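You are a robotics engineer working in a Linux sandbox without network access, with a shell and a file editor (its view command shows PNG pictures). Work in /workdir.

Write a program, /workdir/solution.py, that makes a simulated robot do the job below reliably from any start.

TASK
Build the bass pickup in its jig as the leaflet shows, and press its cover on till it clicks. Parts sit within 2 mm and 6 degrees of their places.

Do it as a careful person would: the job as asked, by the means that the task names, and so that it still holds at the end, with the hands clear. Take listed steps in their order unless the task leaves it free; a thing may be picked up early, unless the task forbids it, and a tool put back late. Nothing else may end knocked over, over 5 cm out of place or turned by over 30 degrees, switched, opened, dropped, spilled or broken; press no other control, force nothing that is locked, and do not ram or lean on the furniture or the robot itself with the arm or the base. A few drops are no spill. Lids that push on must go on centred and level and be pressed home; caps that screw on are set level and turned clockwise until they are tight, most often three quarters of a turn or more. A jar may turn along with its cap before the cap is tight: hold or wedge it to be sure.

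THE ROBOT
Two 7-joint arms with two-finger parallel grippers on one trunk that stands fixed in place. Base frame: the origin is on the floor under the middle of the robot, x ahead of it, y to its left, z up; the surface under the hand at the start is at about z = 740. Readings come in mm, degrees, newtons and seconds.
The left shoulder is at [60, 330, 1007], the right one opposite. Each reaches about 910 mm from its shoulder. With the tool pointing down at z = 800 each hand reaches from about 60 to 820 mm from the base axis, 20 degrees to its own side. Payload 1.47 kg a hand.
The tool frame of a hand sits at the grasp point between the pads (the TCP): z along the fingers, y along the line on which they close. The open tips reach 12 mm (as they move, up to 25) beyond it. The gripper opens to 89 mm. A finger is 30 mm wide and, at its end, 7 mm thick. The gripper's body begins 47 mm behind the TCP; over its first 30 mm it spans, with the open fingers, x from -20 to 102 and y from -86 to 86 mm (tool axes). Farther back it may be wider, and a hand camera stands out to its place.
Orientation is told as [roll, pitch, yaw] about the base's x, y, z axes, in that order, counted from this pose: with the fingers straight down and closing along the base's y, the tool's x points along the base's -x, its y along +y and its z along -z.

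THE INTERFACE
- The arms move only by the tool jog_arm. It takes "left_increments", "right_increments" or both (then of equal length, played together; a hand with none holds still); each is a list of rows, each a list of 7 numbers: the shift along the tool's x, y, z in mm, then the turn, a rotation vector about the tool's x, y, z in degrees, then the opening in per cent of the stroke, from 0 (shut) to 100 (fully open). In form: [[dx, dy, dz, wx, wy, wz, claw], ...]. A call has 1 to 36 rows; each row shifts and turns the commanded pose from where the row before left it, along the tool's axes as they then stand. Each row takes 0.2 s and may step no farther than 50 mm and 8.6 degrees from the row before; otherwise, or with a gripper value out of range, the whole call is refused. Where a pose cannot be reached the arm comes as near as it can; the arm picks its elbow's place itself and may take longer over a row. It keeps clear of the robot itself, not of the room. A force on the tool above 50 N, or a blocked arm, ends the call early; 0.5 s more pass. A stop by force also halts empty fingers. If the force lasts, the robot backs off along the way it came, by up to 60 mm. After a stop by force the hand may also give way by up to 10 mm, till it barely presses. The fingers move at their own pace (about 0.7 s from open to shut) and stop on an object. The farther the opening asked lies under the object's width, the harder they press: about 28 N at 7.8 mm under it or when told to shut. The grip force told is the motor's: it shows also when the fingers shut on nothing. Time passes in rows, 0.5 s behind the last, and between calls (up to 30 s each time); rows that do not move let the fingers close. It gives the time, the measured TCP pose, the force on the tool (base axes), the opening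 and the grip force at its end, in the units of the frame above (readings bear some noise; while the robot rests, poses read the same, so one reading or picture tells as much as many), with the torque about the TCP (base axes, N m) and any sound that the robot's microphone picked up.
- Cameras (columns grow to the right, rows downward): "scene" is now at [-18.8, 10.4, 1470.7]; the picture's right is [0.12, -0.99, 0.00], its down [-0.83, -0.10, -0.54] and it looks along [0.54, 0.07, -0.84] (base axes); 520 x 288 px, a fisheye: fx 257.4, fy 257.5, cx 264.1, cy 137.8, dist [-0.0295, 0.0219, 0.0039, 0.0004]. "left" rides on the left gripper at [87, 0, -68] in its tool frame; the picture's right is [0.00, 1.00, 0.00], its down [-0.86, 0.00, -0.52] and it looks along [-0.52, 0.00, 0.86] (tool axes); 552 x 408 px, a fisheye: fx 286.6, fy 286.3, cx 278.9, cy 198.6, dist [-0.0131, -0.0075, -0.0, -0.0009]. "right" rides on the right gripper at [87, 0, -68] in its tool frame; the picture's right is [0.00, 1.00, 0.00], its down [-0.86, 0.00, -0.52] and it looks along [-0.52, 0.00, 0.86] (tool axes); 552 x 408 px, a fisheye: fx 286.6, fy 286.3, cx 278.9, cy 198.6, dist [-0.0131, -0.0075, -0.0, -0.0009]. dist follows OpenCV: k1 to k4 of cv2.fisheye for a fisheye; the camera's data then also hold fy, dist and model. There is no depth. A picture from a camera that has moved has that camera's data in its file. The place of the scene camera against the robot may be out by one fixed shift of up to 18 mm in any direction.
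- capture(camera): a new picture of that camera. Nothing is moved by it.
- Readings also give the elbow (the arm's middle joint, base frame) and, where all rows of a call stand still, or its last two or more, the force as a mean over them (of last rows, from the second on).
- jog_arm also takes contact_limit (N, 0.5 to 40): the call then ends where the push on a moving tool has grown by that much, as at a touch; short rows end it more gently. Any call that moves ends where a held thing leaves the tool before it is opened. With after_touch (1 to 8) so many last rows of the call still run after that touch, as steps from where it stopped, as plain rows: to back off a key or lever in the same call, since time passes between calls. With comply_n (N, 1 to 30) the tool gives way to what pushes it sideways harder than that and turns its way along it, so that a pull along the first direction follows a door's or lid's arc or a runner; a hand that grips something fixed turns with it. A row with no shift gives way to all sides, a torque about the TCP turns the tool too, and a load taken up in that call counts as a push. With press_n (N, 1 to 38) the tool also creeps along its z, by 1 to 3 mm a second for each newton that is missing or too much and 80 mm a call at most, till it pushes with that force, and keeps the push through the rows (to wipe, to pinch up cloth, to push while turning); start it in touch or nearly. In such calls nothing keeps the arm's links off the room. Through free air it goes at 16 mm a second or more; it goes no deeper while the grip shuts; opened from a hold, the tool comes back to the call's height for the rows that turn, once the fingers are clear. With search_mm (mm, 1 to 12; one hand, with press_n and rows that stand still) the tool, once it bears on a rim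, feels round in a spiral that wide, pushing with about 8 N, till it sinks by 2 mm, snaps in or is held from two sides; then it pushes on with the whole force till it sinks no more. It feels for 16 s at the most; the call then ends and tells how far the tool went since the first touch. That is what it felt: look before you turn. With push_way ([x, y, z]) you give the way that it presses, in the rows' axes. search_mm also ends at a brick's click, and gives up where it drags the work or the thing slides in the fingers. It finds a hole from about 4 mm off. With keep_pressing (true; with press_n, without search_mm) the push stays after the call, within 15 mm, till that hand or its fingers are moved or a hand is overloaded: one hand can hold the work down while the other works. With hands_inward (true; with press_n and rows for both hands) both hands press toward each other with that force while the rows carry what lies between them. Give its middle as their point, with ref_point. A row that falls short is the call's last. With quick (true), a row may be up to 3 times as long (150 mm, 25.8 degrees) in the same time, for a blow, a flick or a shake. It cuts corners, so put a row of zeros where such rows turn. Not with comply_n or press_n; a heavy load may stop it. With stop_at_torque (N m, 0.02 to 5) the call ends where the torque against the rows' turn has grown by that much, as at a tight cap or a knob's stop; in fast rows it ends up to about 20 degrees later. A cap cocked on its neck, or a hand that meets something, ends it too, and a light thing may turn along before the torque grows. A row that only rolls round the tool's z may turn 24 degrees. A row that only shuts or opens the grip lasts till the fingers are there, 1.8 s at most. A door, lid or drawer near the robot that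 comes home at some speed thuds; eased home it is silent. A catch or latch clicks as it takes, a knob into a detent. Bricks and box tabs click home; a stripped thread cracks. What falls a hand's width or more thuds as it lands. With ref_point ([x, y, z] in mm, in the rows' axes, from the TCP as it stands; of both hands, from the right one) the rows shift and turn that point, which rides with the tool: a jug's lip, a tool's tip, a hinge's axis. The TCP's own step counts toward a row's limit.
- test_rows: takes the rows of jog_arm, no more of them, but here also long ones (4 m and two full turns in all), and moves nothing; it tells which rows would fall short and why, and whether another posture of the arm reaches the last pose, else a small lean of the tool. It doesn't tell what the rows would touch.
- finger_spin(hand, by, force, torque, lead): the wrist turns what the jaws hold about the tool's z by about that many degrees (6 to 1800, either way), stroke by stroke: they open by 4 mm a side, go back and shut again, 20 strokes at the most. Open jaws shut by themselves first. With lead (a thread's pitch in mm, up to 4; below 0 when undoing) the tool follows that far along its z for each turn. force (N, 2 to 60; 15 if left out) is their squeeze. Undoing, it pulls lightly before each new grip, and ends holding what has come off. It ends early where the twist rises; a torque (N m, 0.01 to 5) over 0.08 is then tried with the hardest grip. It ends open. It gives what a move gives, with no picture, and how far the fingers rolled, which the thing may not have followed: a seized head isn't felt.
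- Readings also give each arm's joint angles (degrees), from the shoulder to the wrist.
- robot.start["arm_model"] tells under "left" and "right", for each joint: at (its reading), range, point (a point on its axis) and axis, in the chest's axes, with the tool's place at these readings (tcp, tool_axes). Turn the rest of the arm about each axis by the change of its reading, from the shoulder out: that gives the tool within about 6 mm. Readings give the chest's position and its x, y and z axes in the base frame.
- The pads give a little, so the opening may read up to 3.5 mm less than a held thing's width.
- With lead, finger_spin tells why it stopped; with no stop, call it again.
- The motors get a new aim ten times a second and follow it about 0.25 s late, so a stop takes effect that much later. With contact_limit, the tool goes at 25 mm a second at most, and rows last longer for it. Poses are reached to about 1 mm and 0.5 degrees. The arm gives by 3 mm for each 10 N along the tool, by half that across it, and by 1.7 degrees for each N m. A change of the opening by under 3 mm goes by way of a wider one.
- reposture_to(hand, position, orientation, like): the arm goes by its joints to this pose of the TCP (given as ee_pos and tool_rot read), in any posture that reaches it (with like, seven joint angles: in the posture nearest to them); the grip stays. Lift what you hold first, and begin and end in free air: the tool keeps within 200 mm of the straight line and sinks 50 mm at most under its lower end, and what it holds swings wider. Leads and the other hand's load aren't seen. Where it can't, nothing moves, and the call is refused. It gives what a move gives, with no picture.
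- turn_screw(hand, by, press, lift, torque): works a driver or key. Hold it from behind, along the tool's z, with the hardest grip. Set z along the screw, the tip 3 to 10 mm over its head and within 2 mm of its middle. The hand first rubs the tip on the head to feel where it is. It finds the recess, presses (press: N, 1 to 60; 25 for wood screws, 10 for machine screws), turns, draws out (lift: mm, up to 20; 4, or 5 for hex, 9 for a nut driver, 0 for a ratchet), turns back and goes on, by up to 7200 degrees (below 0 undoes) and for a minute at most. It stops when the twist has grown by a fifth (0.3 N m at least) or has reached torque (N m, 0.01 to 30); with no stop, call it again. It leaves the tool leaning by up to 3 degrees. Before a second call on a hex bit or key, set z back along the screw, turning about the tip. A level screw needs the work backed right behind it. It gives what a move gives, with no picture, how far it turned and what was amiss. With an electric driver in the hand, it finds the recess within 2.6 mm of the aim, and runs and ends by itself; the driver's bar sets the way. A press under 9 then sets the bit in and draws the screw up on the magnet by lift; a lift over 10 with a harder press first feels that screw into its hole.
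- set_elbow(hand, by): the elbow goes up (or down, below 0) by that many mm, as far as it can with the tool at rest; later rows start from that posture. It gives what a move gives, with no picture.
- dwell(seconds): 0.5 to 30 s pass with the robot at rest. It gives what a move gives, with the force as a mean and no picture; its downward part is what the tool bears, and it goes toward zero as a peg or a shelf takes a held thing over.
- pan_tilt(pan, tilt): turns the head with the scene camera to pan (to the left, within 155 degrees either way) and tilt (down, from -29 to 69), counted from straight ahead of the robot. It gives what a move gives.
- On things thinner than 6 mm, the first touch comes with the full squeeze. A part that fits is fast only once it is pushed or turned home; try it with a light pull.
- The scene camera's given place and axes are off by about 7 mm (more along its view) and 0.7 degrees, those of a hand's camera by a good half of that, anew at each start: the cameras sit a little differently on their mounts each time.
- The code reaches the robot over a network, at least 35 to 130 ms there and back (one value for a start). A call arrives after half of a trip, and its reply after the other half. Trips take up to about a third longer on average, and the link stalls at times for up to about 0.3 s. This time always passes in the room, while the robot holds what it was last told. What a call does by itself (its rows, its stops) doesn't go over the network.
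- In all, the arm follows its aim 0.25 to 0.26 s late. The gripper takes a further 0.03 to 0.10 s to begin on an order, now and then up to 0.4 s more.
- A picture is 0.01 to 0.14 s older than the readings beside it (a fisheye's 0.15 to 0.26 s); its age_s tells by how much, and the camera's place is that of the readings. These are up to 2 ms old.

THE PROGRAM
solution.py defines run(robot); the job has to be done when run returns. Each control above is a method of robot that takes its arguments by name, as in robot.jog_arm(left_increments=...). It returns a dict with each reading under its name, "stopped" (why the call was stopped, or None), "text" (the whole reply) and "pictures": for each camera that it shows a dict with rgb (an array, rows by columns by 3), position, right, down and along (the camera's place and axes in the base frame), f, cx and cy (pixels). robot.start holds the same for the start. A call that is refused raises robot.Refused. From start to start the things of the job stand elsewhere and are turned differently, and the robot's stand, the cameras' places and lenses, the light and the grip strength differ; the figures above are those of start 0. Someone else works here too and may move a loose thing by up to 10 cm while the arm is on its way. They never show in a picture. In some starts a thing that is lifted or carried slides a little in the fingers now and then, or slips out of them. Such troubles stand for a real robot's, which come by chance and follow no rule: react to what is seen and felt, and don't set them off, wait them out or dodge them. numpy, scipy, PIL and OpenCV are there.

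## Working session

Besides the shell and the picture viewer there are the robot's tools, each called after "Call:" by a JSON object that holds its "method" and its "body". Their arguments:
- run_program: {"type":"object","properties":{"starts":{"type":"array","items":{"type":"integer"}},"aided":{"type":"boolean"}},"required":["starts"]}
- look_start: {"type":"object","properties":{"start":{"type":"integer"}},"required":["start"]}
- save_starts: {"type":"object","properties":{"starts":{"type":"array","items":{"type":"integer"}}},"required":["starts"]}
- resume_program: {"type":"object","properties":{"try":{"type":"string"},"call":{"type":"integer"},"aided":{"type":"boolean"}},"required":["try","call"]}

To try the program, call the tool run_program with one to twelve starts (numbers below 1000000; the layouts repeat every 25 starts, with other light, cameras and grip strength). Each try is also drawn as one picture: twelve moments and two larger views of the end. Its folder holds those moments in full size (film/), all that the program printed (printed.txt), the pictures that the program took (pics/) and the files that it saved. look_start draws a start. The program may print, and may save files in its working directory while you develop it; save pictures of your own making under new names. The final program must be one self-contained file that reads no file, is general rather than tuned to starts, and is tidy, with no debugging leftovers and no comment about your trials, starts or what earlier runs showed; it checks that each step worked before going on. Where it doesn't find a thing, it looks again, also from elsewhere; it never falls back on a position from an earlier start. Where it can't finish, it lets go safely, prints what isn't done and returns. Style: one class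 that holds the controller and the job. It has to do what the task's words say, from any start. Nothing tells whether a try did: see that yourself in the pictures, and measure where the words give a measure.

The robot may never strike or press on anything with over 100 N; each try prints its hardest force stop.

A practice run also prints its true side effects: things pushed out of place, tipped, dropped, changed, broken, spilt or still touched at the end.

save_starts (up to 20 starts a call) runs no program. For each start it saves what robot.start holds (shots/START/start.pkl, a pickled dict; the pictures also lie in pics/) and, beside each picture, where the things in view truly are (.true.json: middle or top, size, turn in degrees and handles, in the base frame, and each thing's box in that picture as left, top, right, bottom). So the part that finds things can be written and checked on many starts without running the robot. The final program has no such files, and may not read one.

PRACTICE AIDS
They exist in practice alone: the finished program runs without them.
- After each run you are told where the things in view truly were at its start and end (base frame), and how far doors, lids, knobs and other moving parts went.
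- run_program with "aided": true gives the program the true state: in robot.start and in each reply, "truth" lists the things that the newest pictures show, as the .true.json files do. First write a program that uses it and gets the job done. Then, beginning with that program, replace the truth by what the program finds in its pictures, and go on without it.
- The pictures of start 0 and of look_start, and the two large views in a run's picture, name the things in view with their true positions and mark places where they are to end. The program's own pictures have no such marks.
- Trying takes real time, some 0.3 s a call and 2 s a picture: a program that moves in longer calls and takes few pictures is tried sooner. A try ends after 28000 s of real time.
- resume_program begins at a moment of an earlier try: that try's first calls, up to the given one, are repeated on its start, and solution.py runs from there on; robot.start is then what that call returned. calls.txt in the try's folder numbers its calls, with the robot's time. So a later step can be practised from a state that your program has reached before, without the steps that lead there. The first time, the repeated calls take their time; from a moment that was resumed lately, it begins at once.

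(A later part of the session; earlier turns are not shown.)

```bash
cd /workdir && ls && cat src/a_head.py src/dev_init.py src/c_motion.py src/dev_collect.py
```

```text
ba1.py
ba2.py
base.py
base2.py
crop.py
ef.py
geo.py
head.tmp
m1.py
m2.py
m3.py
m4.py
mont.py
pics
pr.sh
runs
sh.py
shots
solution.py
src
start0
t.py
v
"""Builds the bass pickup in its jig: baseplate, ferrite bar, two coils, eight poles, cover.

Lengths are in mm and angles in degrees. A pose is a 4 x 4 matrix. A part's own frame has its origin
in the middle of its underside, x along its length and z up; the jig's lies in the floor of its pocket.
"""
from itertools import product
from types import SimpleNamespace as Record

import cv2
import numpy as np
from numpy.linalg import inv, norm
from scipy.ndimage import gaussian_filter1d
from scipy.spatial.transform import Rotation

HANDS = ("left", "right")
SHOULDER = {"left": np.array([60., 330., 1007.]), "right": np.array([60., -330., 1007.])}
PARK = {"left": (380, 420, 1000), "right": (380, -420, 1000)}
TABLE = 740.
TRAVEL_Z = 855.                       # the TCP crosses the table no lower than this
STROKE = 88.5
SCATTER = np.diag([.5] * 3 + [np.radians(.2)] * 3) ** 2       # of the tool about its commanded pose


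class Setback(Exception):
    """A step did not work out; the hand is freed and the step is begun anew."""


def frame(xyz=(0, 0, 0), yaw=0., pitch=0., roll=0.):
    pose = np.eye(4)
    pose[:3, :3] = Rotation.from_euler("xyz", [roll, pitch, yaw], degrees=True).as_matrix()
    pose[:3, 3] = xyz
    return pose


def tool(xyz, yaw, lean=0., roll=0.):
    """Tool pose as the readings tell it; a positive lean tips the fingers toward the camera's side."""
    return frame(xyz, yaw, lean, roll) @ np.diag([-1., 1., -1., 1.])


def twist(v):
    """The pose of a shift and a rotation vector (radians)."""
    pose = np.eye(4)
    pose[:3, :3] = Rotation.from_rotvec(v[3:]).as_matrix()
    pose[:3, 3] = v[:3]
    return pose


def untwist(pose):
    return np.r_[pose[:3, 3], Rotation.from_matrix(pose[:3, :3]).as_rotvec()]


def shifted(pose, by):
    return frame(by) @ pose


def raised(pose, dz):
    return shifted(pose, (0, 0, dz))


def apply(pose, points):
    return np.asarray(points) @ pose[:3, :3].T + pose[:3, 3]


def heading(v):
    return np.degrees(np.arctan2(v[1], v[0]))


def wrap(angle, period=360.):
    return (angle + period / 2) % period - period / 2


def tilt(pose):
    return np.degrees(np.arccos(np.clip(pose[2, 2], -1, 1)))


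def apart(a, b):
    """Level distance between two poses."""
    return norm(a[:2, 3] - b[:2, 3])


def fingertip(opening):
    """How far the fingertips reach beyond the TCP at an opening."""
    return np.sqrt(55 ** 2 - (opening / 2 - 9) ** 2) - 29.9


class PickupBuilder:
    def __init__(self, robot):
        self.robot = robot
        self.readings = dict(robot.start)
        self.heard = ""
        self.aim, self.doubt = {}, {}
        self.claw = {hand: 100. for hand in HANDS}
        self.parked = {hand: False for hand in HANDS}
        for hand in HANDS:
            self.forget_aim(hand, 1)

    # ------------------------------------------------------------------ motion

    def call(self, control, **arguments):
        reply = getattr(self.robot, control)(**arguments)
        self.readings.update(reply)
        self.heard += str(reply.get("heard", ""))
        return reply

    def pose(self, hand):
        roll, pitch, yaw = self.readings[hand + "_tool_rot"]
        return tool(self.readings[hand + "_ee_pos"], yaw, pitch, roll)

    def opening(self, hand):
        return self.readings[hand + "_opening"]

    def forget_aim(self, hand, doubt):
        self.aim[hand], self.doubt[hand] = self.pose(hand), SCATTER * doubt

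    def correct_aim(self, hand):
        """Kalman update of the commanded pose, about which the arm's joints stick and slip."""
        aim, pose, doubt = self.aim[hand], self.pose(hand), self.doubt[hand]
        miss = np.r_[pose[:3, 3] - aim[:3, 3], untwist(pose @ inv(aim))[3:]]
        if norm(miss[:3]) > 4:
            return self.forget_aim(hand, 2)
        gain = doubt @ inv(doubt + SCATTER)
        change = gain @ miss
        self.aim[hand] = twist(np.r_[0, 0, 0, change[3:]]) @ aim
        self.aim[hand][:3, 3] = aim[:3, 3] + change[:3]
        self.doubt[hand] = doubt - gain @ doubt

    def move(self, hand, *path, opening=None, step=40., rest=1, **options):
        """Takes the tool straight through the poses of path. Returns why it stopped short, or None."""
        if opening is not None:
            self.claw[hand] = float(np.clip(100 * opening / STROKE, 0, 100))
        rows, aims = [], [self.aim[hand]]
        for goal in path:
            origin = aims[-1]
            way = untwist(inv(origin) @ goal)
            count = int(max(1, np.ceil(norm(way[:3]) / step), np.ceil(np.degrees(norm(way[3:])) / 7)))
            for i in range(1, count + 1):
                row = untwist(inv(aims[-1]) @ origin @ twist(way * i / count))
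                row = np.round(np.r_[row[:3], np.degrees(row[3:])], 1)
                rows.append(row.tolist() + [self.claw[hand]])
                aims.append(aims[-1] @ twist(np.r_[row[:3], np.radians(row[3:])]))
        rows += [[0.] * 6 + [self.claw[hand]]] * rest
        for first in range(0, len(rows), 36):
            reply = self.call("jog_arm", **{hand + "_increments": rows[first:first + 36]}, **options)
            stop = reply["stopped"] or next((key for key in reply if "out of reach" in key), None)
            if stop:
                break
        lever = np.eye(6)
        lever[:3, 3:] = np.cross(aims[-1][:3, 3] - aims[0][:3, 3], np.eye(3))
        self.doubt[hand] = lever @ self.doubt[hand] @ lever.T + SCATTER / 500
        self.aim[hand] = aims[-1]
        if stop or "press_n" in options:
            self.forget_aim(hand, 1 if stop else 30)
        elif norm(reply[hand + "_wrist_force"]) < 3:
            self.correct_aim(hand)
        return stop

    def go(self, hand, *path, **options):
        """A move through free air: any stop is a setback."""
        stop = self.move(hand, *path, **options)
        if stop:
            raise Setback(stop)

    def feel(self, hand, goal, limit=3., step=1.):
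        """Goes gently toward goal and tells whether something was touched on the way."""
        stop = self.move(hand, goal, step=step, rest=0, contact_limit=limit)
        if stop and "as much as was asked" not in stop:
            raise Setback(stop)
        return bool(stop)

    def set_fingers(self, hand, opening):
        self.move(hand, opening=opening, rest=3)

    def rise(self, hand, height=TRAVEL_Z):
        """Straight up, slowly at first."""
        for dz, step in ((8, 2), (np.inf, 25)):
            dz = min(dz, height - self.aim[hand][2, 3])
            if dz > 1:
                if self.move(hand, raised(self.aim[hand], dz), step=step, rest=0):
                    self.go(hand, raised(self.aim[hand], min(dz, max(0, height - self.aim[hand][2, 3]))), step=step)

    def wrist_turn(self, hand, pose):
        """The tool's yaw, counted from the one that puts the camera straight away from the shoulder."""
        return wrap(heading(pose[:3, 1]) + 90 - heading(pose[:3, 3] - SHOULDER[hand]))

    def in_reach(self, hand, pose):
        flange = pose[:3, 3] - 247 * pose[:3, 2]
        inward = SHOULDER[hand] - flange
        inward = inward - pose[:3, 2] * (inward @ pose[:3, 2])
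        stretch = norm(flange + 76 * inward / norm(inward) - SHOULDER[hand])
        return 200 < stretch < 637 and abs(self.wrist_turn(hand, pose)) < 130

    def travel(self, hand, goal, opening=None):
        """Over the table to goal, with the other arm parked and the wrist turning the way that it can."""
        self.park(HANDS[hand == "left"])
        self.parked[hand] = False
        if apart(self.aim[hand], goal) > 12 or norm(untwist(inv(self.aim[hand]) @ goal)[3:]) > .2:
            self.rise(hand)
            ends = self.aim[hand], raised(goal, max(0, TRAVEL_Z - goal[2, 3]))
            yaws = [self.wrist_turn(hand, end) + heading(end[:3, 3] - SHOULDER[hand]) + 180 for end in ends]
            leans = [untwist(inv(tool((0, 0, 0), yaw)) @ end)[3:] for yaw, end in zip(yaws, ends)]
            count = int(max(norm(ends[1][:3, 3] - ends[0][:3, 3]) / 38, abs(yaws[1] - yaws[0]) / 6.3,
                            np.degrees(norm(leans[1] - leans[0])) / 5)) + 1
            path = [tool((1 - t) * ends[0][:3, 3] + t * ends[1][:3, 3], (1 - t) * yaws[0] + t * yaws[1])
                    @ twist(np.r_[0, 0, 0, (1 - t) * leans[0] + t * leans[1]])
                    for t in np.arange(1, count + 1) / count]
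            self.go(hand, *path, opening=opening, rest=2)
        self.go(hand, goal, opening=opening, step=20, rest=2)

    def park(self, hand):
        """Puts the arm aside, elbow up and wrist in the middle of its range."""
        if self.parked[hand]:
            return
        self.rise(hand, TRAVEL_Z + 20)
        self.call("reposture_to", hand=hand, position=list(PARK[hand]), orientation=[0, 0, 180],
                  like=[-16, -27, 0, 137, 0, 70, -16])
        self.forget_aim(hand, 1)
        self.parked[hand] = True

import pickle
def run(robot):
    b=PickupBuilder(robot);shots=[]
    T={}
    for t in robot.start['truth']: T.setdefault(t['name'],[]).append(t)
    def snap(h,name):
        b.call('dwell',seconds=.5);o=robot.capture(camera=h)
        shots.append((name,h,o['pictures'][h],b.pose(h),b.opening(h),o.get('truth')))
        for t in o['truth']:
            if not any(norm(np.subtract(t['centre'],u['centre']))<3 for u in T.get(t['name'],[])):
                T.setdefault(t['name'],[]).append(t);print('new',name,t['name'],t['centre'])
    def eye(h,cam,turn,lean,roll=0):
        P=tool((0,0,0),heading(np.array(cam)-SHOULDER[h])+180+turn,lean,roll)
        return shifted(P,np.array(cam)-apply(P,[87,0,-68]))
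    for h in HANDS: b.park(h)
    for h,pts in (('left',[(520,310),(700,310),(700,130),(520,130)]),('right',[(520,-50),(700,-50),(700,-230),(520,-230),(520,-400),(700,-400)])):
        for x,y in pts:
            b.travel(h,eye(h,(x,y,1000),0,12));snap(h,'s')
    J=np.array(T['pole holder'][0]['centre'])+[-10,190,15]
    for h in ('right','left'):
        for turn,lean,roll,d in ((0,10,0,150),(-70,12,0,150),(70,12,0,150),(0,32,0,140),(0,0,0,210)):
            for extra in (0,5,10,15,20,25):
                P=tool((0,0,0),heading(J-SHOULDER[h])+180+turn,lean,roll)
                az=heading(J-SHOULDER[h]);P=frame(yaw=az)@frame(pitch=-extra)@frame(yaw=-az)@P
                cam=J-d*(P[:3,:3]@[-np.sin(.3),0,np.cos(.3)])
                P=shifted(P,cam-apply(P,[87,0,-68]))
                if b.in_reach(h,P): break
            else: print('no view',h,turn);continue
            try: b.travel(h,P);snap(h,'j')
            except Setback as e: print('SETBACK',e)
            print(h,turn,lean,extra,np.round(P[:3,3]),b.readings[h+'_joint angles'])
    pickle.dump((shots,{h:(robot.start['pictures'][h],robot.start[h+'_ee_pos'],robot.start[h+'_tool_rot']) for h in HANDS},T),open('shots.pkl','wb'))
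```

```bash
cd /workdir && cat geo.py ef.py m1.py m2.py m3.py m4.py sh.py mont.py pr.sh crop.py
```

```text
import numpy as np, cv2
from scipy.spatial.transform import Rotation as Rot
def project(p,X,C=None,pos=None):
    C=np.c_[p['right'],p['down'],p['along']] if C is None else C
    pos=p['position'] if pos is None else pos
    Y=(np.asarray(X,float)-pos)@C
    r=np.hypot(Y[...,0],Y[...,1]); th=np.arctan2(r,Y[...,2]); k=p['dist']; t2=th*th
    d=th*(1+t2*(k[0]+t2*(k[1]+t2*(k[2]+t2*k[3]))))/np.maximum(r,1e-9)
    return np.stack([p['f']*d*Y[...,0]+p['cx'],p['fy']*d*Y[...,1]+p['cy']],-1)
def ray(p,uv,C=None):
    C=np.c_[p['right'],p['down'],p['along']] if C is None else C
    uv=np.asarray(uv,float)
    x=(uv[...,0]-p['cx'])/p['f'];y=(uv[...,1]-p['cy'])/p['fy'];d=np.hypot(x,y);th=d.copy();k=p['dist']
    for _ in range(8):
        t2=th*th; th=d/(1+t2*(k[0]+t2*(k[1]+t2*(k[2]+t2*k[3]))))
    s=np.sin(th)/np.maximum(d,1e-9)
    return np.stack([x*s,y*s,np.cos(th)],-1)@C.T
import numpy as np,cv2
from crop import *
from scipy.optimize import least_squares
from scipy.ndimage import gaussian_filter1d
np.set_printoptions(precision=2,suppress=True,linewidth=200)
GAM=[1.,1.];LUM=np.array([.3,.5,.2]);BLUE=np.array([-.7,0,.7])
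def line(a,b,n,w,step=1.5,trim=2,hide=0):
    a,b=np.array(a,float),np.array(b,float);L=np.linalg.norm(b-a);t=(b-a)/L
    k=max(2,int(round(L)/step)) if not isinstance(step,int) else step
    P=a+np.linspace(trim,L-trim,k)[:,None]*t
    return np.c_[P,np.tile(np.r_[t,n,w,hide],(k,1))]
def rect(cx,cy,z,l,wd,w,k=(40,20),trim=2,hide=0):
    return np.vstack([line([cx-l/2,cy+s*wd/2,z],[cx+l/2,cy+s*wd/2,z],[0,s,0],w,k[0],trim,hide) for s in(-1,1)]+[line([cx+s*l/2,cy-wd/2,z],[cx+s*l/2,cy+wd/2,z],[s,0,0],w,k[1],trim,hide) for s in(-1,1)])
def arc(cx,cy,z,r,w,k=20,a0=0,a1=360,hide=0):
    a=np.radians(a0+(np.arange(k)+.5)/k*(a1-a0));n=np.c_[np.cos(a),np.sin(a),0*a]
    return np.c_[n*r+[cx,cy,z],-n[:,1],n[:,0],0*a,n,np.tile(np.r_[w,hide],(k,1))]
def place(M,x,y,yaw):
    R=Rot.from_euler('z',yaw,degrees=True).as_matrix();M=M.copy()
    M[:,:3]=M[:,:3]@R.T+[x,y,0];M[:,3:6]=M[:,3:6]@R.T;M[:,6:9]=M[:,6:9]@R.T
    return M
def measure(p,he,M,reach):
    C,pos=cam(p,he);X=M[:,:3]
    uv=project(p,X,C,pos);t=project(p,X+.1*M[:,3:6],C,pos)-uv;t/=np.linalg.norm(t,axis=1)[:,None]
    n=np.c_[-t[:,1],t[:,0]];n*=np.sign(((project(p,X+.1*M[:,6:9],C,pos)-uv)*n).sum(1))[:,None]
    s=np.arange(-reach-2,reach+2.01,.25)
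    img=(255*(p['rgb']/255.)**GAM[0]).astype('f4');prof=0
    for o in(-.7,0,.7):
        q=(uv[:,None]+s[None,:,None]*n[:,None]+o*t[:,None]).astype('f4')
        prof=prof+cv2.remap(img,q[...,0],q[...,1],cv2.INTER_CUBIC)/3
    g=gaussian_filter1d((prof*M[:,None,9:12]).sum(2),2.,axis=1,order=1,mode='nearest')*4
    gi=g[:,8:-8];k=np.argmax(gi*(1-.3*(s[8:-8]/reach)**2),1)+8
    i=np.arange(len(M))
    for _ in range(3): k=np.clip(k+(g[i,k+1]>g[i,k])-(g[i,k-1]>g[i,k]).astype(int),1,len(s)-2)
    a,b,c=g[i,k-1],g[i,k],g[i,k+1]
    d=s[k]+.25*np.clip((a-c)/np.minimum(2*(a-2*b+c),-1e-6),-1,1)
    facing=((pos-X)*M[:,6:9]).sum(1)/np.linalg.norm(pos-X,axis=1)
    ok=(b>GAM[1])&(abs(d)<reach)&(uv[:,0]>4)&(uv[:,0]<547)&(uv[:,1]>4)&(uv[:,1]<403)&(M[:,12]*facing<=-0.02*abs(M[:,12]))&(prof.max(2).max(1)>255*(40/255)**GAM[0])
    return uv+d[:,None]*n,n,ok,b
def fit(views,he,model,x0,free,freehe=(),reaches=(8,5,3,2,1.5,1.5),out=None,T=None):
    x=dict(x0);he={h:np.array(v,float) for h,v in he.items()}
    def unpack(v):
        y=dict(x);y.update(zip(free,v));H=dict(he)
        for i,h in enumerate(freehe):H[h]=v[len(free)+6*i:len(free)+6*i+6]
        return y,H
    for reach in reaches:
        obs=[measure(s[2],he[s[1]],model(x,cam(s[2],he[s[1]])[1]),reach) for s in views]
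        v0=np.r_[[x[k] for k in free],*[he[h] for h in freehe]]
        def res(v):
            y,H=unpack(v);r=[]
            for s,(uv,n,ok,b) in zip(views,obs):
                C,pos=cam(s[2],H[s[1]])
                r.append((((project(s[2],model(y,pos)[ok,:3],C,pos)-uv[ok])*n[ok]).sum(1)))
            return np.concatenate(r+[(v-v0)*.3])
        r=least_squares(res,v0,loss='cauchy',f_scale=reach/5)
        x,he=unpack(r.x)
    print({k:round(float(x[k]),2) for k in free},{h:he[h] for h in freehe},'mad',np.median(abs(r.fun)).round(3),len(r.fun))
    if out:
        ims=[]
        for s,(uv,n,ok,b) in zip(views,obs):
            C,pos=cam(s[2],he[s[1]]);q=project(s[2],model(x,pos)[:,:3],C,pos)
            lo=np.maximum(q.min(0)-10,0).astype(int);hi=np.minimum(q.max(0)+10,[552,408]).astype(int)
            k=min(620/(hi-lo)[0],420/(hi-lo)[1])
            im=cv2.warpAffine((255*(s[2]['rgb']/255.)**.7).astype('u1'),np.array([[k,0,-lo[0]*k],[0,k,-lo[1]*k]]),(620,420),flags=cv2.INTER_CUBIC)
            e=abs(((q-uv)*n).sum(1))
            for a,o,d in zip(q,ok,e):
                cv2.circle(im,tuple(np.round((a-lo)*k*4).astype(int)),5,(0,255,0) if o and d<.4 else (255,0,0) if o else (0,0,255),-1,cv2.LINE_AA,2)
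            ims.append(im[::-1,::-1])
        sheet(ims,3,out)
    return x,he
HL=[-3.06,-3.14,2.82,-0.07,0.04,0.06]
def post(cx,cy,z0,z1,r,w,pos,k=8):
    d=np.array([pos[0]-cx,pos[1]-cy,0]);d/=np.linalg.norm(d);n=np.array([-d[1],d[0],0])
    return np.vstack([line(np.array([cx,cy,z0])+s*r*n,np.array([cx,cy,z1])+s*r*n,s*n,w,k,0) for s in(-1,1)])
def local(pos,x):
    return Rot.from_euler('z',-x['yaw'],degrees=True).apply(pos-[x['x'],x['y'],0])
from ef import *
S=load('runs/006_start0/shots.pkl');S3=load('runs/003_start0/shots.pkl')
def jig(x,pos):
    M=np.vstack([rect(0,0,x['z'],x['L'],x['W'],LUM),rect(0,x['ly'],x['z']+x['lz'],x['lL'],x['lW'],[0,-.3,-.7],(30,6)),rect(0,x['oy'],x['z']+x['oz'],x['oL'],x['oW'],BLUE,(30,20),6,1)])
    return place(M,x['x'],x['y'],x['yaw'])
x0=dict(x=675,y=60,yaw=-90,z=762,L=92.4,W=48.4,ly=-43,lz=0,lL=72,lW=14,oy=-6,oL=150,oW=98,oz=0)
he={'right':HR,'left':np.zeros(6)}
x,he=fit([S[n] for n in('s3','s4','s5','s0','s1','s2')],he,jig,x0,['x','y','z','yaw'])
VL=[S['l%d'%i] for i in range(6)]
x,he=fit(VL,he,jig,x,[],['left'],reaches=(16,12,8,5,3,2))
x,he=fit(VL,he,jig,x,list(x0),['left'],reaches=(3,2,1.5),out='v/m.png')
x,he=fit(VL+[S[n] for n in('s3','s4','s5')],he,jig,x,list(x0),['left'],reaches=(3,2,1.5),out='v/m.png')
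from ef import *
from base import rpy
S=load('runs/006_start0/shots.pkl');S3=load('runs/003_start0/shots.pkl')
def jig(x,pos):
    M=np.vstack([rect(0,0,x['z'],x['L'],x['W'],LUM),rect(0,x['ly'],x['z']+x['lz'],x['lL'],x['lW'],[0,-.3,-.7],(30,6)),rect(0,x['oy'],x['z']+x['oz'],x['oL'],x['oW'],BLUE,(30,20),6,1)])
    return place(M,x['x'],x['y'],x['yaw'])
x0=dict(x=675,y=60,yaw=-90,z=762,L=92.8,W=48.8,ly=-43,lz=0.3,lL=72,lW=14,oy=-6,oL=150,oW=100,oz=-.5)
he={'right':HR,'left':[-3.26, -2.85,  1.39, -0.06,  0.11, -0.02]}
VL=[S['l%d'%i] for i in range(6)]
x,he=fit(VL,he,jig,x0,['x','y','z','yaw'],['left'],reaches=(5,3,2,1.5))
x,he=fit(VL,he,jig,x,['x','y','z','yaw','L','W','ly','lz','lL','lW','oy','oW','oz'],['left'],reaches=(2,1.5))
for n in ['l%d'%i for i in range(6)]+['s%d'%i for i in range(6)]:
    s=S[n];h=s[1];R=rpy(s[3][h+'_tool_rot'])
    print(n,np.array(s[3][h+'_ee_pos'])+R@[86.7,0,-67.7]-s[2]['position'],end=' ')
    fit([S[n]],he,jig,x,['x','y','z','yaw'],reaches=(4,2,1.5))
from ef import *
S=load('runs/006_start0/shots.pkl');S3=load('runs/003_start0/shots.pkl')
he={'right':HR,'left':HL}
def plate(x,pos):
    q=local(pos,x)
    M=[arc(i*19,j*23,x['z'],x['r'],LUM) for i in(-1.5,-.5,.5,1.5) for j in(-.5,.5)]
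    M+=[rect(0,0,x['z'],x['cL'],x['cW'],LUM,(30,6),1.5)]
    M+=[post(i*x['px'],j*x['py'],x['z']+3,757,x['pr'],BLUE,q) for i in(-1,1) for j in(-1,1)]
    M+=[line([-42,s*x['ro'],x['rz']],[42,s*x['ro'],x['rz']],[0,s,0],[-1,0,.3],30,0,1) for s in(-1,1)]
    M+=[line([-42,s*x['ri'],x['rz']],[42,s*x['ri'],x['rz']],[0,s,0],LUM,30,0,0) for s in(-1,1)]
    M+=[line([s*x['e'],-15,x['z']],[s*x['e'],15,x['z']],[s,0,0],[-1,0,.3],15,0,1) for s in(-1,1)]
    return place(np.vstack(M),x['x'],x['y'],x['yaw'])
x0=dict(x=588.8,y=238.6,yaw=-102,z=745,r=5,cL=69,cW=11.6,px=39,py=11.5,pr=1.5,ro=24,ri=18,rz=748,e=46)
V=[S['l%d'%i] for i in (6,7,8,9,10,14)]+[S3['d%d'%i] for i in (0,1,2,3,4)]
x,he=fit(V,he,plate,x0,['x','y','z','yaw'],reaches=(5,3,2))
x,he=fit(V,he,plate,x,list(x0),reaches=(3,2,1.5),out='v/m.png')
def coil(x,pos):
    M=[arc(i*19,0,x['z'],x['r'],LUM) for i in(-1.5,-.5,.5,1.5)]+[arc(i*x['px'],0,x['z'],x['pr'],LUM,12) for i in(-1,1)]
    w=[0,0,1]
    M+=[line([-32,s*x['w'],x['z']],[32,s*x['w'],x['z']],[0,s,0],w,30,0,1) for s in(-1,1)]+[arc(s*(x['e']-x['w']),0,x['z'],x['w'],w,16,-90*s,180-90*s,1) for s in(-1,1)]
    return place(np.vstack(M),x['x'],x['y'],x['yaw'])
x0=dict(x=603.8,y=35.6,yaw=-95,z=753,r=5,px=39,pr=1.8,w=11,e=43)
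x,he=fit([S['l%d'%i] for i in range(6)],he,coil,x0,['x','y','z','yaw'],reaches=(5,3,2))
x,he=fit([S['l%d'%i] for i in range(6)],he,coil,x,list(x0),reaches=(2,1.5))
x0.update(x=603,y=36)
V=[S['s%d'%i] for i in (3,4,5,6)]+[S3['c4'],S3['c5']]
x,he=fit(V,he,coil,x0,['x','y','z','yaw'],reaches=(5,3,2))
x,he=fit(V,he,coil,x,list(x0),reaches=(2,1.5),out='v/m2.png')
x0.update(x=699.8,y=321.6,yaw=147)
x,he=fit([S['l15']],he,coil,x0,['x','y','z','yaw'],reaches=(5,3,2))
x,he=fit([S['l15']],he,coil,x,['x','y','z','yaw','r','px','pr','w','e'],reaches=(2,1.5))
def cover(x,pos):
    M=[arc(i*19,j*23,x['z'],x['r'],LUM) for i in(-1.5,-.5,.5,1.5) for j in(-.5,.5)]
    M+=[rect(0,0,x['oz'],x['L'],x['W'],-LUM,(30,16),6,1)]
    return place(np.vstack(M),x['x'],x['y'],x['yaw'])
x0=dict(x=531,y=-176,yaw=173,z=759.5,oz=760,r=5,L=97,W=53)
x,he=fit([S['r%d'%i] for i in range(14)],he,cover,x0,list(x0),reaches=(3,2,1.5))
def bar(x,pos):
    return place(rect(0,0,x['z'],x['L'],x['W'],[1,0,0],(30,6),1.5,1),x['x'],x['y'],x['yaw'])
x0=dict(x=541,y=103,yaw=-96,z=760,L=68,W=11)
x,he=fit([S['s6'],S['s5'],S3['c2'],S3['c3'],S3['c4'],S3['c5']],he,bar,x0,list(x0),reaches=(3,2,1.5))
from ef import *
S=load('runs/006_start0/shots.pkl')
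he={'right':HR,'left':HL}
src=open('m3.py').read()
import re
for name in ('plate','coil','cover'):
    exec(re.search(r'def %s\(.*?\n    return .*?\n'%name,src,re.S).group(0))
for g in (1.,2.2):
    GAM[:]=g,1/g**2
    print('gamma',g)
    for i in (5,6,7,9,13):
        x0=dict(x=531,y=-176,yaw=173,z=759.,oz=759,r=5,L=97,W=53)
        fit([S['r%d'%i]],he,cover,x0,['x','y','z','yaw','r','L','W'],reaches=(3,2,1.5))
    for n in ('l15',):
        fit([S[n]],he,coil,dict(x=699.8,y=321.6,yaw=147,z=753,r=5,px=38.5,pr=1.8,w=11,e=43),['x','y','z','yaw','r','px','pr','w','e'],reaches=(3,2,1.5))
    x0=dict(x=589.1,y=238,yaw=-102,z=744.7,r=5.3,cL=69.4,cW=11.8,px=38.5,py=11.5,pr=1.4,ro=24,ri=18.5,rz=747,e=46)
    x,he=fit([S['l%d'%i] for i in (6,7,8,9,10,14)],he,plate,x0,list(x0),reaches=(2,1.5))
import pickle,sys,numpy as np,cv2,glob
from crop import sheet
def ld(n): return pickle.load(open(glob.glob('runs/%03d_*/shots.pkl'%n)[0],'rb'))
if __name__=='__main__':
    S=ld(int(sys.argv[1]))[0]
    idx=eval(sys.argv[2])
    sheet([S[i][2]['rgb'][::-1,::-1] for i in idx],int(sys.argv[3]) if len(sys.argv)>3 else 4,'v/m.png')
import sys
from PIL import Image
def mont(out,files,cols=2,scale=1.5,rot=180):
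    ims=[Image.open(f).convert('RGB') for f in files]
    ims=[i.rotate(rot).resize((int(i.width*scale),int(i.height*scale)),Image.LANCZOS) for i in ims]
    w=max(i.width for i in ims);h=max(i.height for i in ims)
    W=Image.new('RGB',(w*cols,h*((len(ims)+cols-1)//cols)))
    for k,i in enumerate(ims): W.paste(i,((k%cols)*w,(k//cols)*h))
    W.save(out)
if __name__=='__main__':
    mont(sys.argv[1],sys.argv[4:],int(sys.argv[2]),float(sys.argv[3]))
#!/bin/bash
d=$(ls -d runs/* | tail -1); echo $d
sed -E 's/ \[[-0-9., ]*\] \{\}$//; s/; the commanded pose now lies on the row.s line, as far along as the tool got//; s/the force on the tool changed by as much as was asked/TOUCH/' $d/printed.txt | cut -c1-${1:-330}
import pickle,numpy as np,cv2,sys
from geo import *
def cam(p,he):
    C=np.c_[p['right'],p['down'],p['along']]
    u,_,vt=np.linalg.svd(C);C=u@vt
    return C@Rot.from_rotvec(np.radians(he[3:6])).as_matrix(), p['position']+C@np.array(he[:3])
def look(p,he,T,w=130,h=80,res=0.14,gain=1.0):
    # virtual pinhole aimed at T
    C,pos=cam(p,he);T=np.array(T,float)
    z=T-pos;z/=np.linalg.norm(z);x=-C[:,0]+z*(z@C[:,0]);x/=np.linalg.norm(x);y=np.cross(z,x)
    gx=np.arange(-w/2,w/2,res);gy=np.arange(-h/2,h/2,res)
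    X=T+gx[None,:,None]*x+gy[:,None,None]*y
    uv=project(p,X,C,pos).astype('f4')
    im=cv2.remap(p['rgb'],uv[...,0],uv[...,1],cv2.INTER_CUBIC)
    return np.clip(255*(im/255.)**gain,0,255).astype('u1')
def sheet(ims,cols,out):
    h=max(i.shape[0] for i in ims);w=max(i.shape[1] for i in ims)
    W=np.zeros((h*((len(ims)+cols-1)//cols),w*cols,3),'u1')
    for k,i in enumerate(ims): W[(k//cols)*h:(k//cols)*h+i.shape[0],(k%cols)*w:(k%cols)*w+i.shape[1]]=i
    cv2.imwrite(out,W[:,:,::-1])
def load(f): return {s[0]:s for s in pickle.load(open(f,'rb'))}
def ortho(p,he,c,yaw,w,h,res=0.15,gain=1.,grid=10):
    C,pos=cam(p,he);a=np.radians(yaw)
    u=np.array([np.cos(a),np.sin(a),0]);v=np.array([np.sin(a),-np.cos(a),0])
    gx=np.arange(-w/2,w/2,res);gy=np.arange(-h/2,h/2,res)
    X=np.array(c,float)+gx[None,:,None]*u+gy[:,None,None]*v
    uv=project(p,X,C,pos).astype('f4')
    im=cv2.remap(p['rgb'],uv[...,0],uv[...,1],cv2.INTER_CUBIC)
    im=np.clip(255*(im/255.)**gain,0,255).astype('u1')
    if grid:
        for x in np.arange(-200,201,grid):
            for y in np.arange(-200,201,grid):
                cv2.circle(im,(int(round((x+w/2)/res)),int(round((y+h/2)/res))),2 if x and y else 3,(255,0,0) if x and y else (0,255,0),-1)
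    return im
HR=[0.238,4.028,0.945,-0.419,0.769,0.285]
```

```bash
cd /workdir && cat base.py base2.py; ls runs; ls v | head -50; python3 sh.py 15 "range(12)" 4
```

```text
import numpy as np, cv2, pickle
from scipy.spatial.transform import Rotation as Rot
R0=np.diag([-1.,1.,-1.])
def rpy(r):
    return Rot.from_euler('xyz',r,degrees=True).as_matrix()@R0
class Base:
    def __init__(s,robot):
        s.r=robot; s.last=dict(robot.start); s.shots=[]
        s.claw={h:min(100.,s.last[h+'_opening']/0.885) for h in('left','right')}
        s.cmd={h:s.pose(h) for h in ('left','right')}
        np.set_printoptions(precision=2,suppress=True,linewidth=200)
    def pose(s,h):
        return np.array(s.last[h+'_ee_pos'],float), rpy(s.last[h+'_tool_rot'])
    def upd(s,o):
        s.last.update(o); return o
    def rows(s,h,p,R,claw=None,step=40,astep=7):
        p0,Ra=s.cmd[h]
        if claw is not None: s.claw[h]=claw
        rv=Rot.from_matrix(Ra.T@R).as_rotvec()
        n=int(max(1,np.ceil(np.linalg.norm(p-p0)/step),np.ceil(np.degrees(np.linalg.norm(rv))/astep)))
        out=[];pc,Rc=p0.copy(),Ra.copy()
        for i in range(1,n+1):
            Ri=Ra@Rot.from_rotvec(rv*i/n).as_matrix()
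            d=np.round(Rc.T@(p0+(p-p0)*i/n-pc),1); w=np.round(np.degrees(Rot.from_matrix(Rc.T@Ri).as_rotvec()),1)
            pc=pc+Rc@d; Rc=Rc@Rot.from_rotvec(np.radians(w)).as_matrix()
            out.append([*map(float,d),*map(float,w),float(s.claw[h])])
        return out,(pc,Rc)
    def show(s,h,t,o):
        print(t,h,'->',o[h+'_ee_pos'],o[h+'_tool_rot'],'F',o[h+'_wrist_force'],'T',o[h+'_torque'],'op',o[h+'_opening'],o[h+'_gripper_force'],o['stopped'],o['time'],o[h+'_joint angles'],
          {k:v for k,v in o.items() if not k.startswith(('left_','right_','chest','head','text','time','stopped','pictures','truth','arm_model','left joints','right joints'))})
    def go(s,h,p,r,claw=None,step=40,still=0,**kw):
        R=rpy(r) if np.ndim(r)==1 else r
        rows,c=s.rows(h,np.array(p,float),R,claw,step)
        rows+=[[0,0,0,0,0,0,float(s.claw[h])]]*still
        for i in range(0,len(rows),36):
            o=s.upd(s.r.jog_arm(**{h+'_increments':rows[i:i+36]},**kw))
        m=s.pose(h)
        s.cmd[h]=c if not o['stopped'] and np.linalg.norm(m[0]-c[0])<3 else m
        s.show(h,'go %s'%np.round(p,1),o)
        return o
    def snap(s,h,name,settle=True):
        if settle: s.upd(s.r.dwell(seconds=0.5))
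        o=s.r.capture(camera=h)
        p=o['pictures'][h]
        s.shots.append((name,h,p,{k:v for k,v in s.last.items() if k!='pictures'},o.get('truth')))
        cv2.imwrite(name+'.png',p['rgb'][:,:,::-1])
        return p
    def save(s):
        pickle.dump(s.shots,open('shots.pkl','wb'))
    def view(s,h,name,target,yaw,pitch,dist,roll=0,up=0.3):
        R=rpy([roll,pitch,yaw])
        d=R@np.array([-np.sin(0.545-up),0,np.cos(0.545-up)])
        cam=np.array(target)-d*dist
        p=cam-R@np.array([87,0,-68.])
        s.go(h,p,R); s.snap(h,name)
    def fk(s,h,q):
        m=s.r.start['arm_model'][h];R=np.eye(3);t=np.zeros(3);A=[];P=[]
        for a,p,d in zip(np.array(m['axis']),np.array(m['point']),np.radians(np.array(q)-m['at'])):
            A.append(R@a);P.append(R@p+t);Q=Rot.from_rotvec(a*d).as_matrix();t=t+R@(p-Q@p);R=R@Q
        c=np.array(s.r.start['chest position'])
        return R@m['tcp']+t+c,R@np.array(m['tool_axes']).T,np.array(A),np.array(P)+c
    def ik(s,h,p,R):
        sg=1 if h=='right' else -1
        az=np.degrees(np.arctan2(p[1]+330*sg,p[0]-60));yaw=np.degrees(np.arctan2(-R[1,0],-R[0,0]))
        q=np.array([sg*az,30,0,100,0,60,(sg*(az-yaw))%360-180.])
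        for i in range(40):
            p1,R1,A,P=s.fk(h,q)
            e=np.r_[(p-p1)/300,Rot.from_matrix(R@R1.T).as_rotvec()]
            J=np.r_[np.cross(A,p1-P).T/300,A.T];J[:,2]=0
            q+=np.degrees(np.clip(np.linalg.solve(J.T@J+1e-3*np.eye(7),J.T@e),-.3,.3))
        return q,np.linalg.norm(p-p1)
    def swing(s,h,p,r):
        R=rpy(r) if np.ndim(r)==1 else r
        q,e=s.ik(h,np.array(p,float),R)
        o=s.upd(s.r.reposture_to(hand=h,position=[float(v) for v in p],orientation=[float(v) for v in Rot.from_matrix(R@R0).as_euler('xyz',degrees=True)],like=[float(v) for v in q]))
        s.cmd[h]=s.pose(h);s.show(h,'swing %s %.1f'%(q,e),o)

    def fine(s,h,p,r,claw=None,tol=.4,n=3,**kw):
        R=rpy(r) if np.ndim(r)==1 else r
        p=np.array(p,float)
        for i in range(n):
            s.cmd[h]=s.pose(h)
            s.go(h,p,R,claw,**kw)
            q,Q=s.pose(h)
            if np.linalg.norm(q-p)<tol*2 and Rot.from_matrix(Q.T@R).magnitude()<.006: break
    def jog(s,h,rows,**kw):
        o=s.upd(s.r.jog_arm(**{h+'_increments':[[float(v) for v in r] for r in rows]},**kw))
        s.claw[h]=rows[-1][6];s.cmd[h]=s.pose(h);s.show(h,'jog %s %s'%(np.sum(rows,0)[:3],kw),o)
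        if kw: print('   TEXT',[l for l in o['text'].split('\n') if not l.startswith(('left_','right_','chest','head','time'))])
        return o
    def down(s,h,d,lim=4,step=1.,**kw):
        n=int(np.ceil(d/step))
        return s.jog(h,[[0,0,d/n,0,0,0,s.claw[h]]]*n,contact_limit=lim,**kw)
    def grip(s,h,c):
        return s.jog(h,[[0,0,0,0,0,0,c]]*3)
    def up(s,h,d):
        n=int(np.ceil(d/25))
        return s.jog(h,[[0,0,-d/n,0,0,0,s.claw[h]]]*n)
    def tell(s,*names):
        for t in s.shots[-1][4] or []:
            if any(n in t['name'] for n in names): print('    TRUE',t['name'],t['centre'],t['yaw'],t['tilt'],t['foot_top_z'])
def tip(o): return 12.3+np.sqrt(55**2-(o/2-9.03)**2)-42.04
def skew(v): return np.cross(np.eye(3),v)
NOISE=np.diag([.5**2]*3+[np.radians(.2)**2]*3)
class K(Base):
    def __init__(s,robot):
        super().__init__(robot); s.P={h:NOISE.copy() for h in('left','right')}; s.quiet=False
    def show(s,h,t,o):
        ex={k:v for k,v in o.items() if not k.startswith(('left_','right_','chest','head','text','time','stopped','pictures','truth','arm_model','left joints','right joints','stops so'))}
        print(t,o[h+'_ee_pos'],o[h+'_tool_rot'],'e',s.pose(h)[0]-s.cmd[h][0],'F',o[h+'_wrist_force'],'op',o[h+'_opening'],o[h+'_gripper_force'],(o['stopped'] or '').replace('the force on the tool changed by as much as was asked; the commanded pose now lies on the row\'s line, as far along as the tool got','TOUCH'),o['time'],ex or '')
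    def fuse(s,h):
        p,R=s.cmd[h];q,Q=s.pose(h)
        z=np.r_[q-p,Rot.from_matrix(Q@R.T).as_rotvec()]
        G=s.P[h]@np.linalg.inv(s.P[h]+NOISE);d=G@z
        s.P[h]=(np.eye(6)-G)@s.P[h];s.cmd[h]=(p+d[:3],Rot.from_rotvec(d[3:]).as_matrix()@R)
    def go(s,h,p,r=None,claw=None,step=40,still=1,**kw):
        R=s.cmd[h][1] if r is None else rpy(r) if np.ndim(r)==1 else r
        p0=s.cmd[h][0]
        rows,c=s.rows(h,np.array(p,float),R,claw,step)
        rows+=[[0,0,0,0,0,0,float(s.claw[h])]]*still
        for i in range(0,len(rows),36):
            o=s.upd(s.r.jog_arm(**{h+'_increments':rows[i:i+36]},**kw))
            if o['stopped']: break
        F=np.eye(6);F[:3,3:]=-skew(c[0]-p0);s.P[h]=F@s.P[h]@F.T+NOISE*1e-3
        if o['stopped'] and 'row\'s line' in o['stopped']:
            u=(c[0]-p0)/np.linalg.norm(c[0]-p0);s.cmd[h]=(p0+u*(u@(s.pose(h)[0]-p0)),c[1]);s.P[h]+=NOISE*2;s.fuse(h)
        elif o['stopped'] or any('out of reach' in k for k in o) or 'press_n' in kw or 'comply_n' in kw:
            s.cmd[h]=s.pose(h);s.P[h]=NOISE*(.3 if 'measured one' in (o['stopped'] or '') else 30)
        else:
            s.cmd[h]=c
            if np.linalg.norm(o[h+'_wrist_force'])<3: s.fuse(h)
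        s.show(h,'go %s %s'%(np.round(p,1),kw or ''),o)
        return o
    def swing(s,h,p,r):
        super().swing(h,p,r);s.P[h]=NOISE.copy()
    def rel(s,h,d,claw=None,**kw): return s.go(h,s.cmd[h][0]+d,None,claw,**kw)
    def grip(s,h,c): return s.rel(h,[0,0,0],c,still=2)
    def up(s,h,d): return s.rel(h,[0,0,d])
    def down(s,h,d,lim=4,step=1.): return s.rel(h,[0,0,-d],step=step,still=0,contact_limit=lim)
002_start0
003_start0
004_start0
005_start0
006_start0
007_start0
008_start0
009_start0
010_start0
011_start0
012_start0
013_start0
014_start0
015_start26
016_start25
016_start27
016_start28
016_start29
016_start30
016_start31
016_start32
016_start33
016_start34
016_start35
016_start36
m.png
m2.png
m3.png
m4.png
r0.png
scenes.png
```

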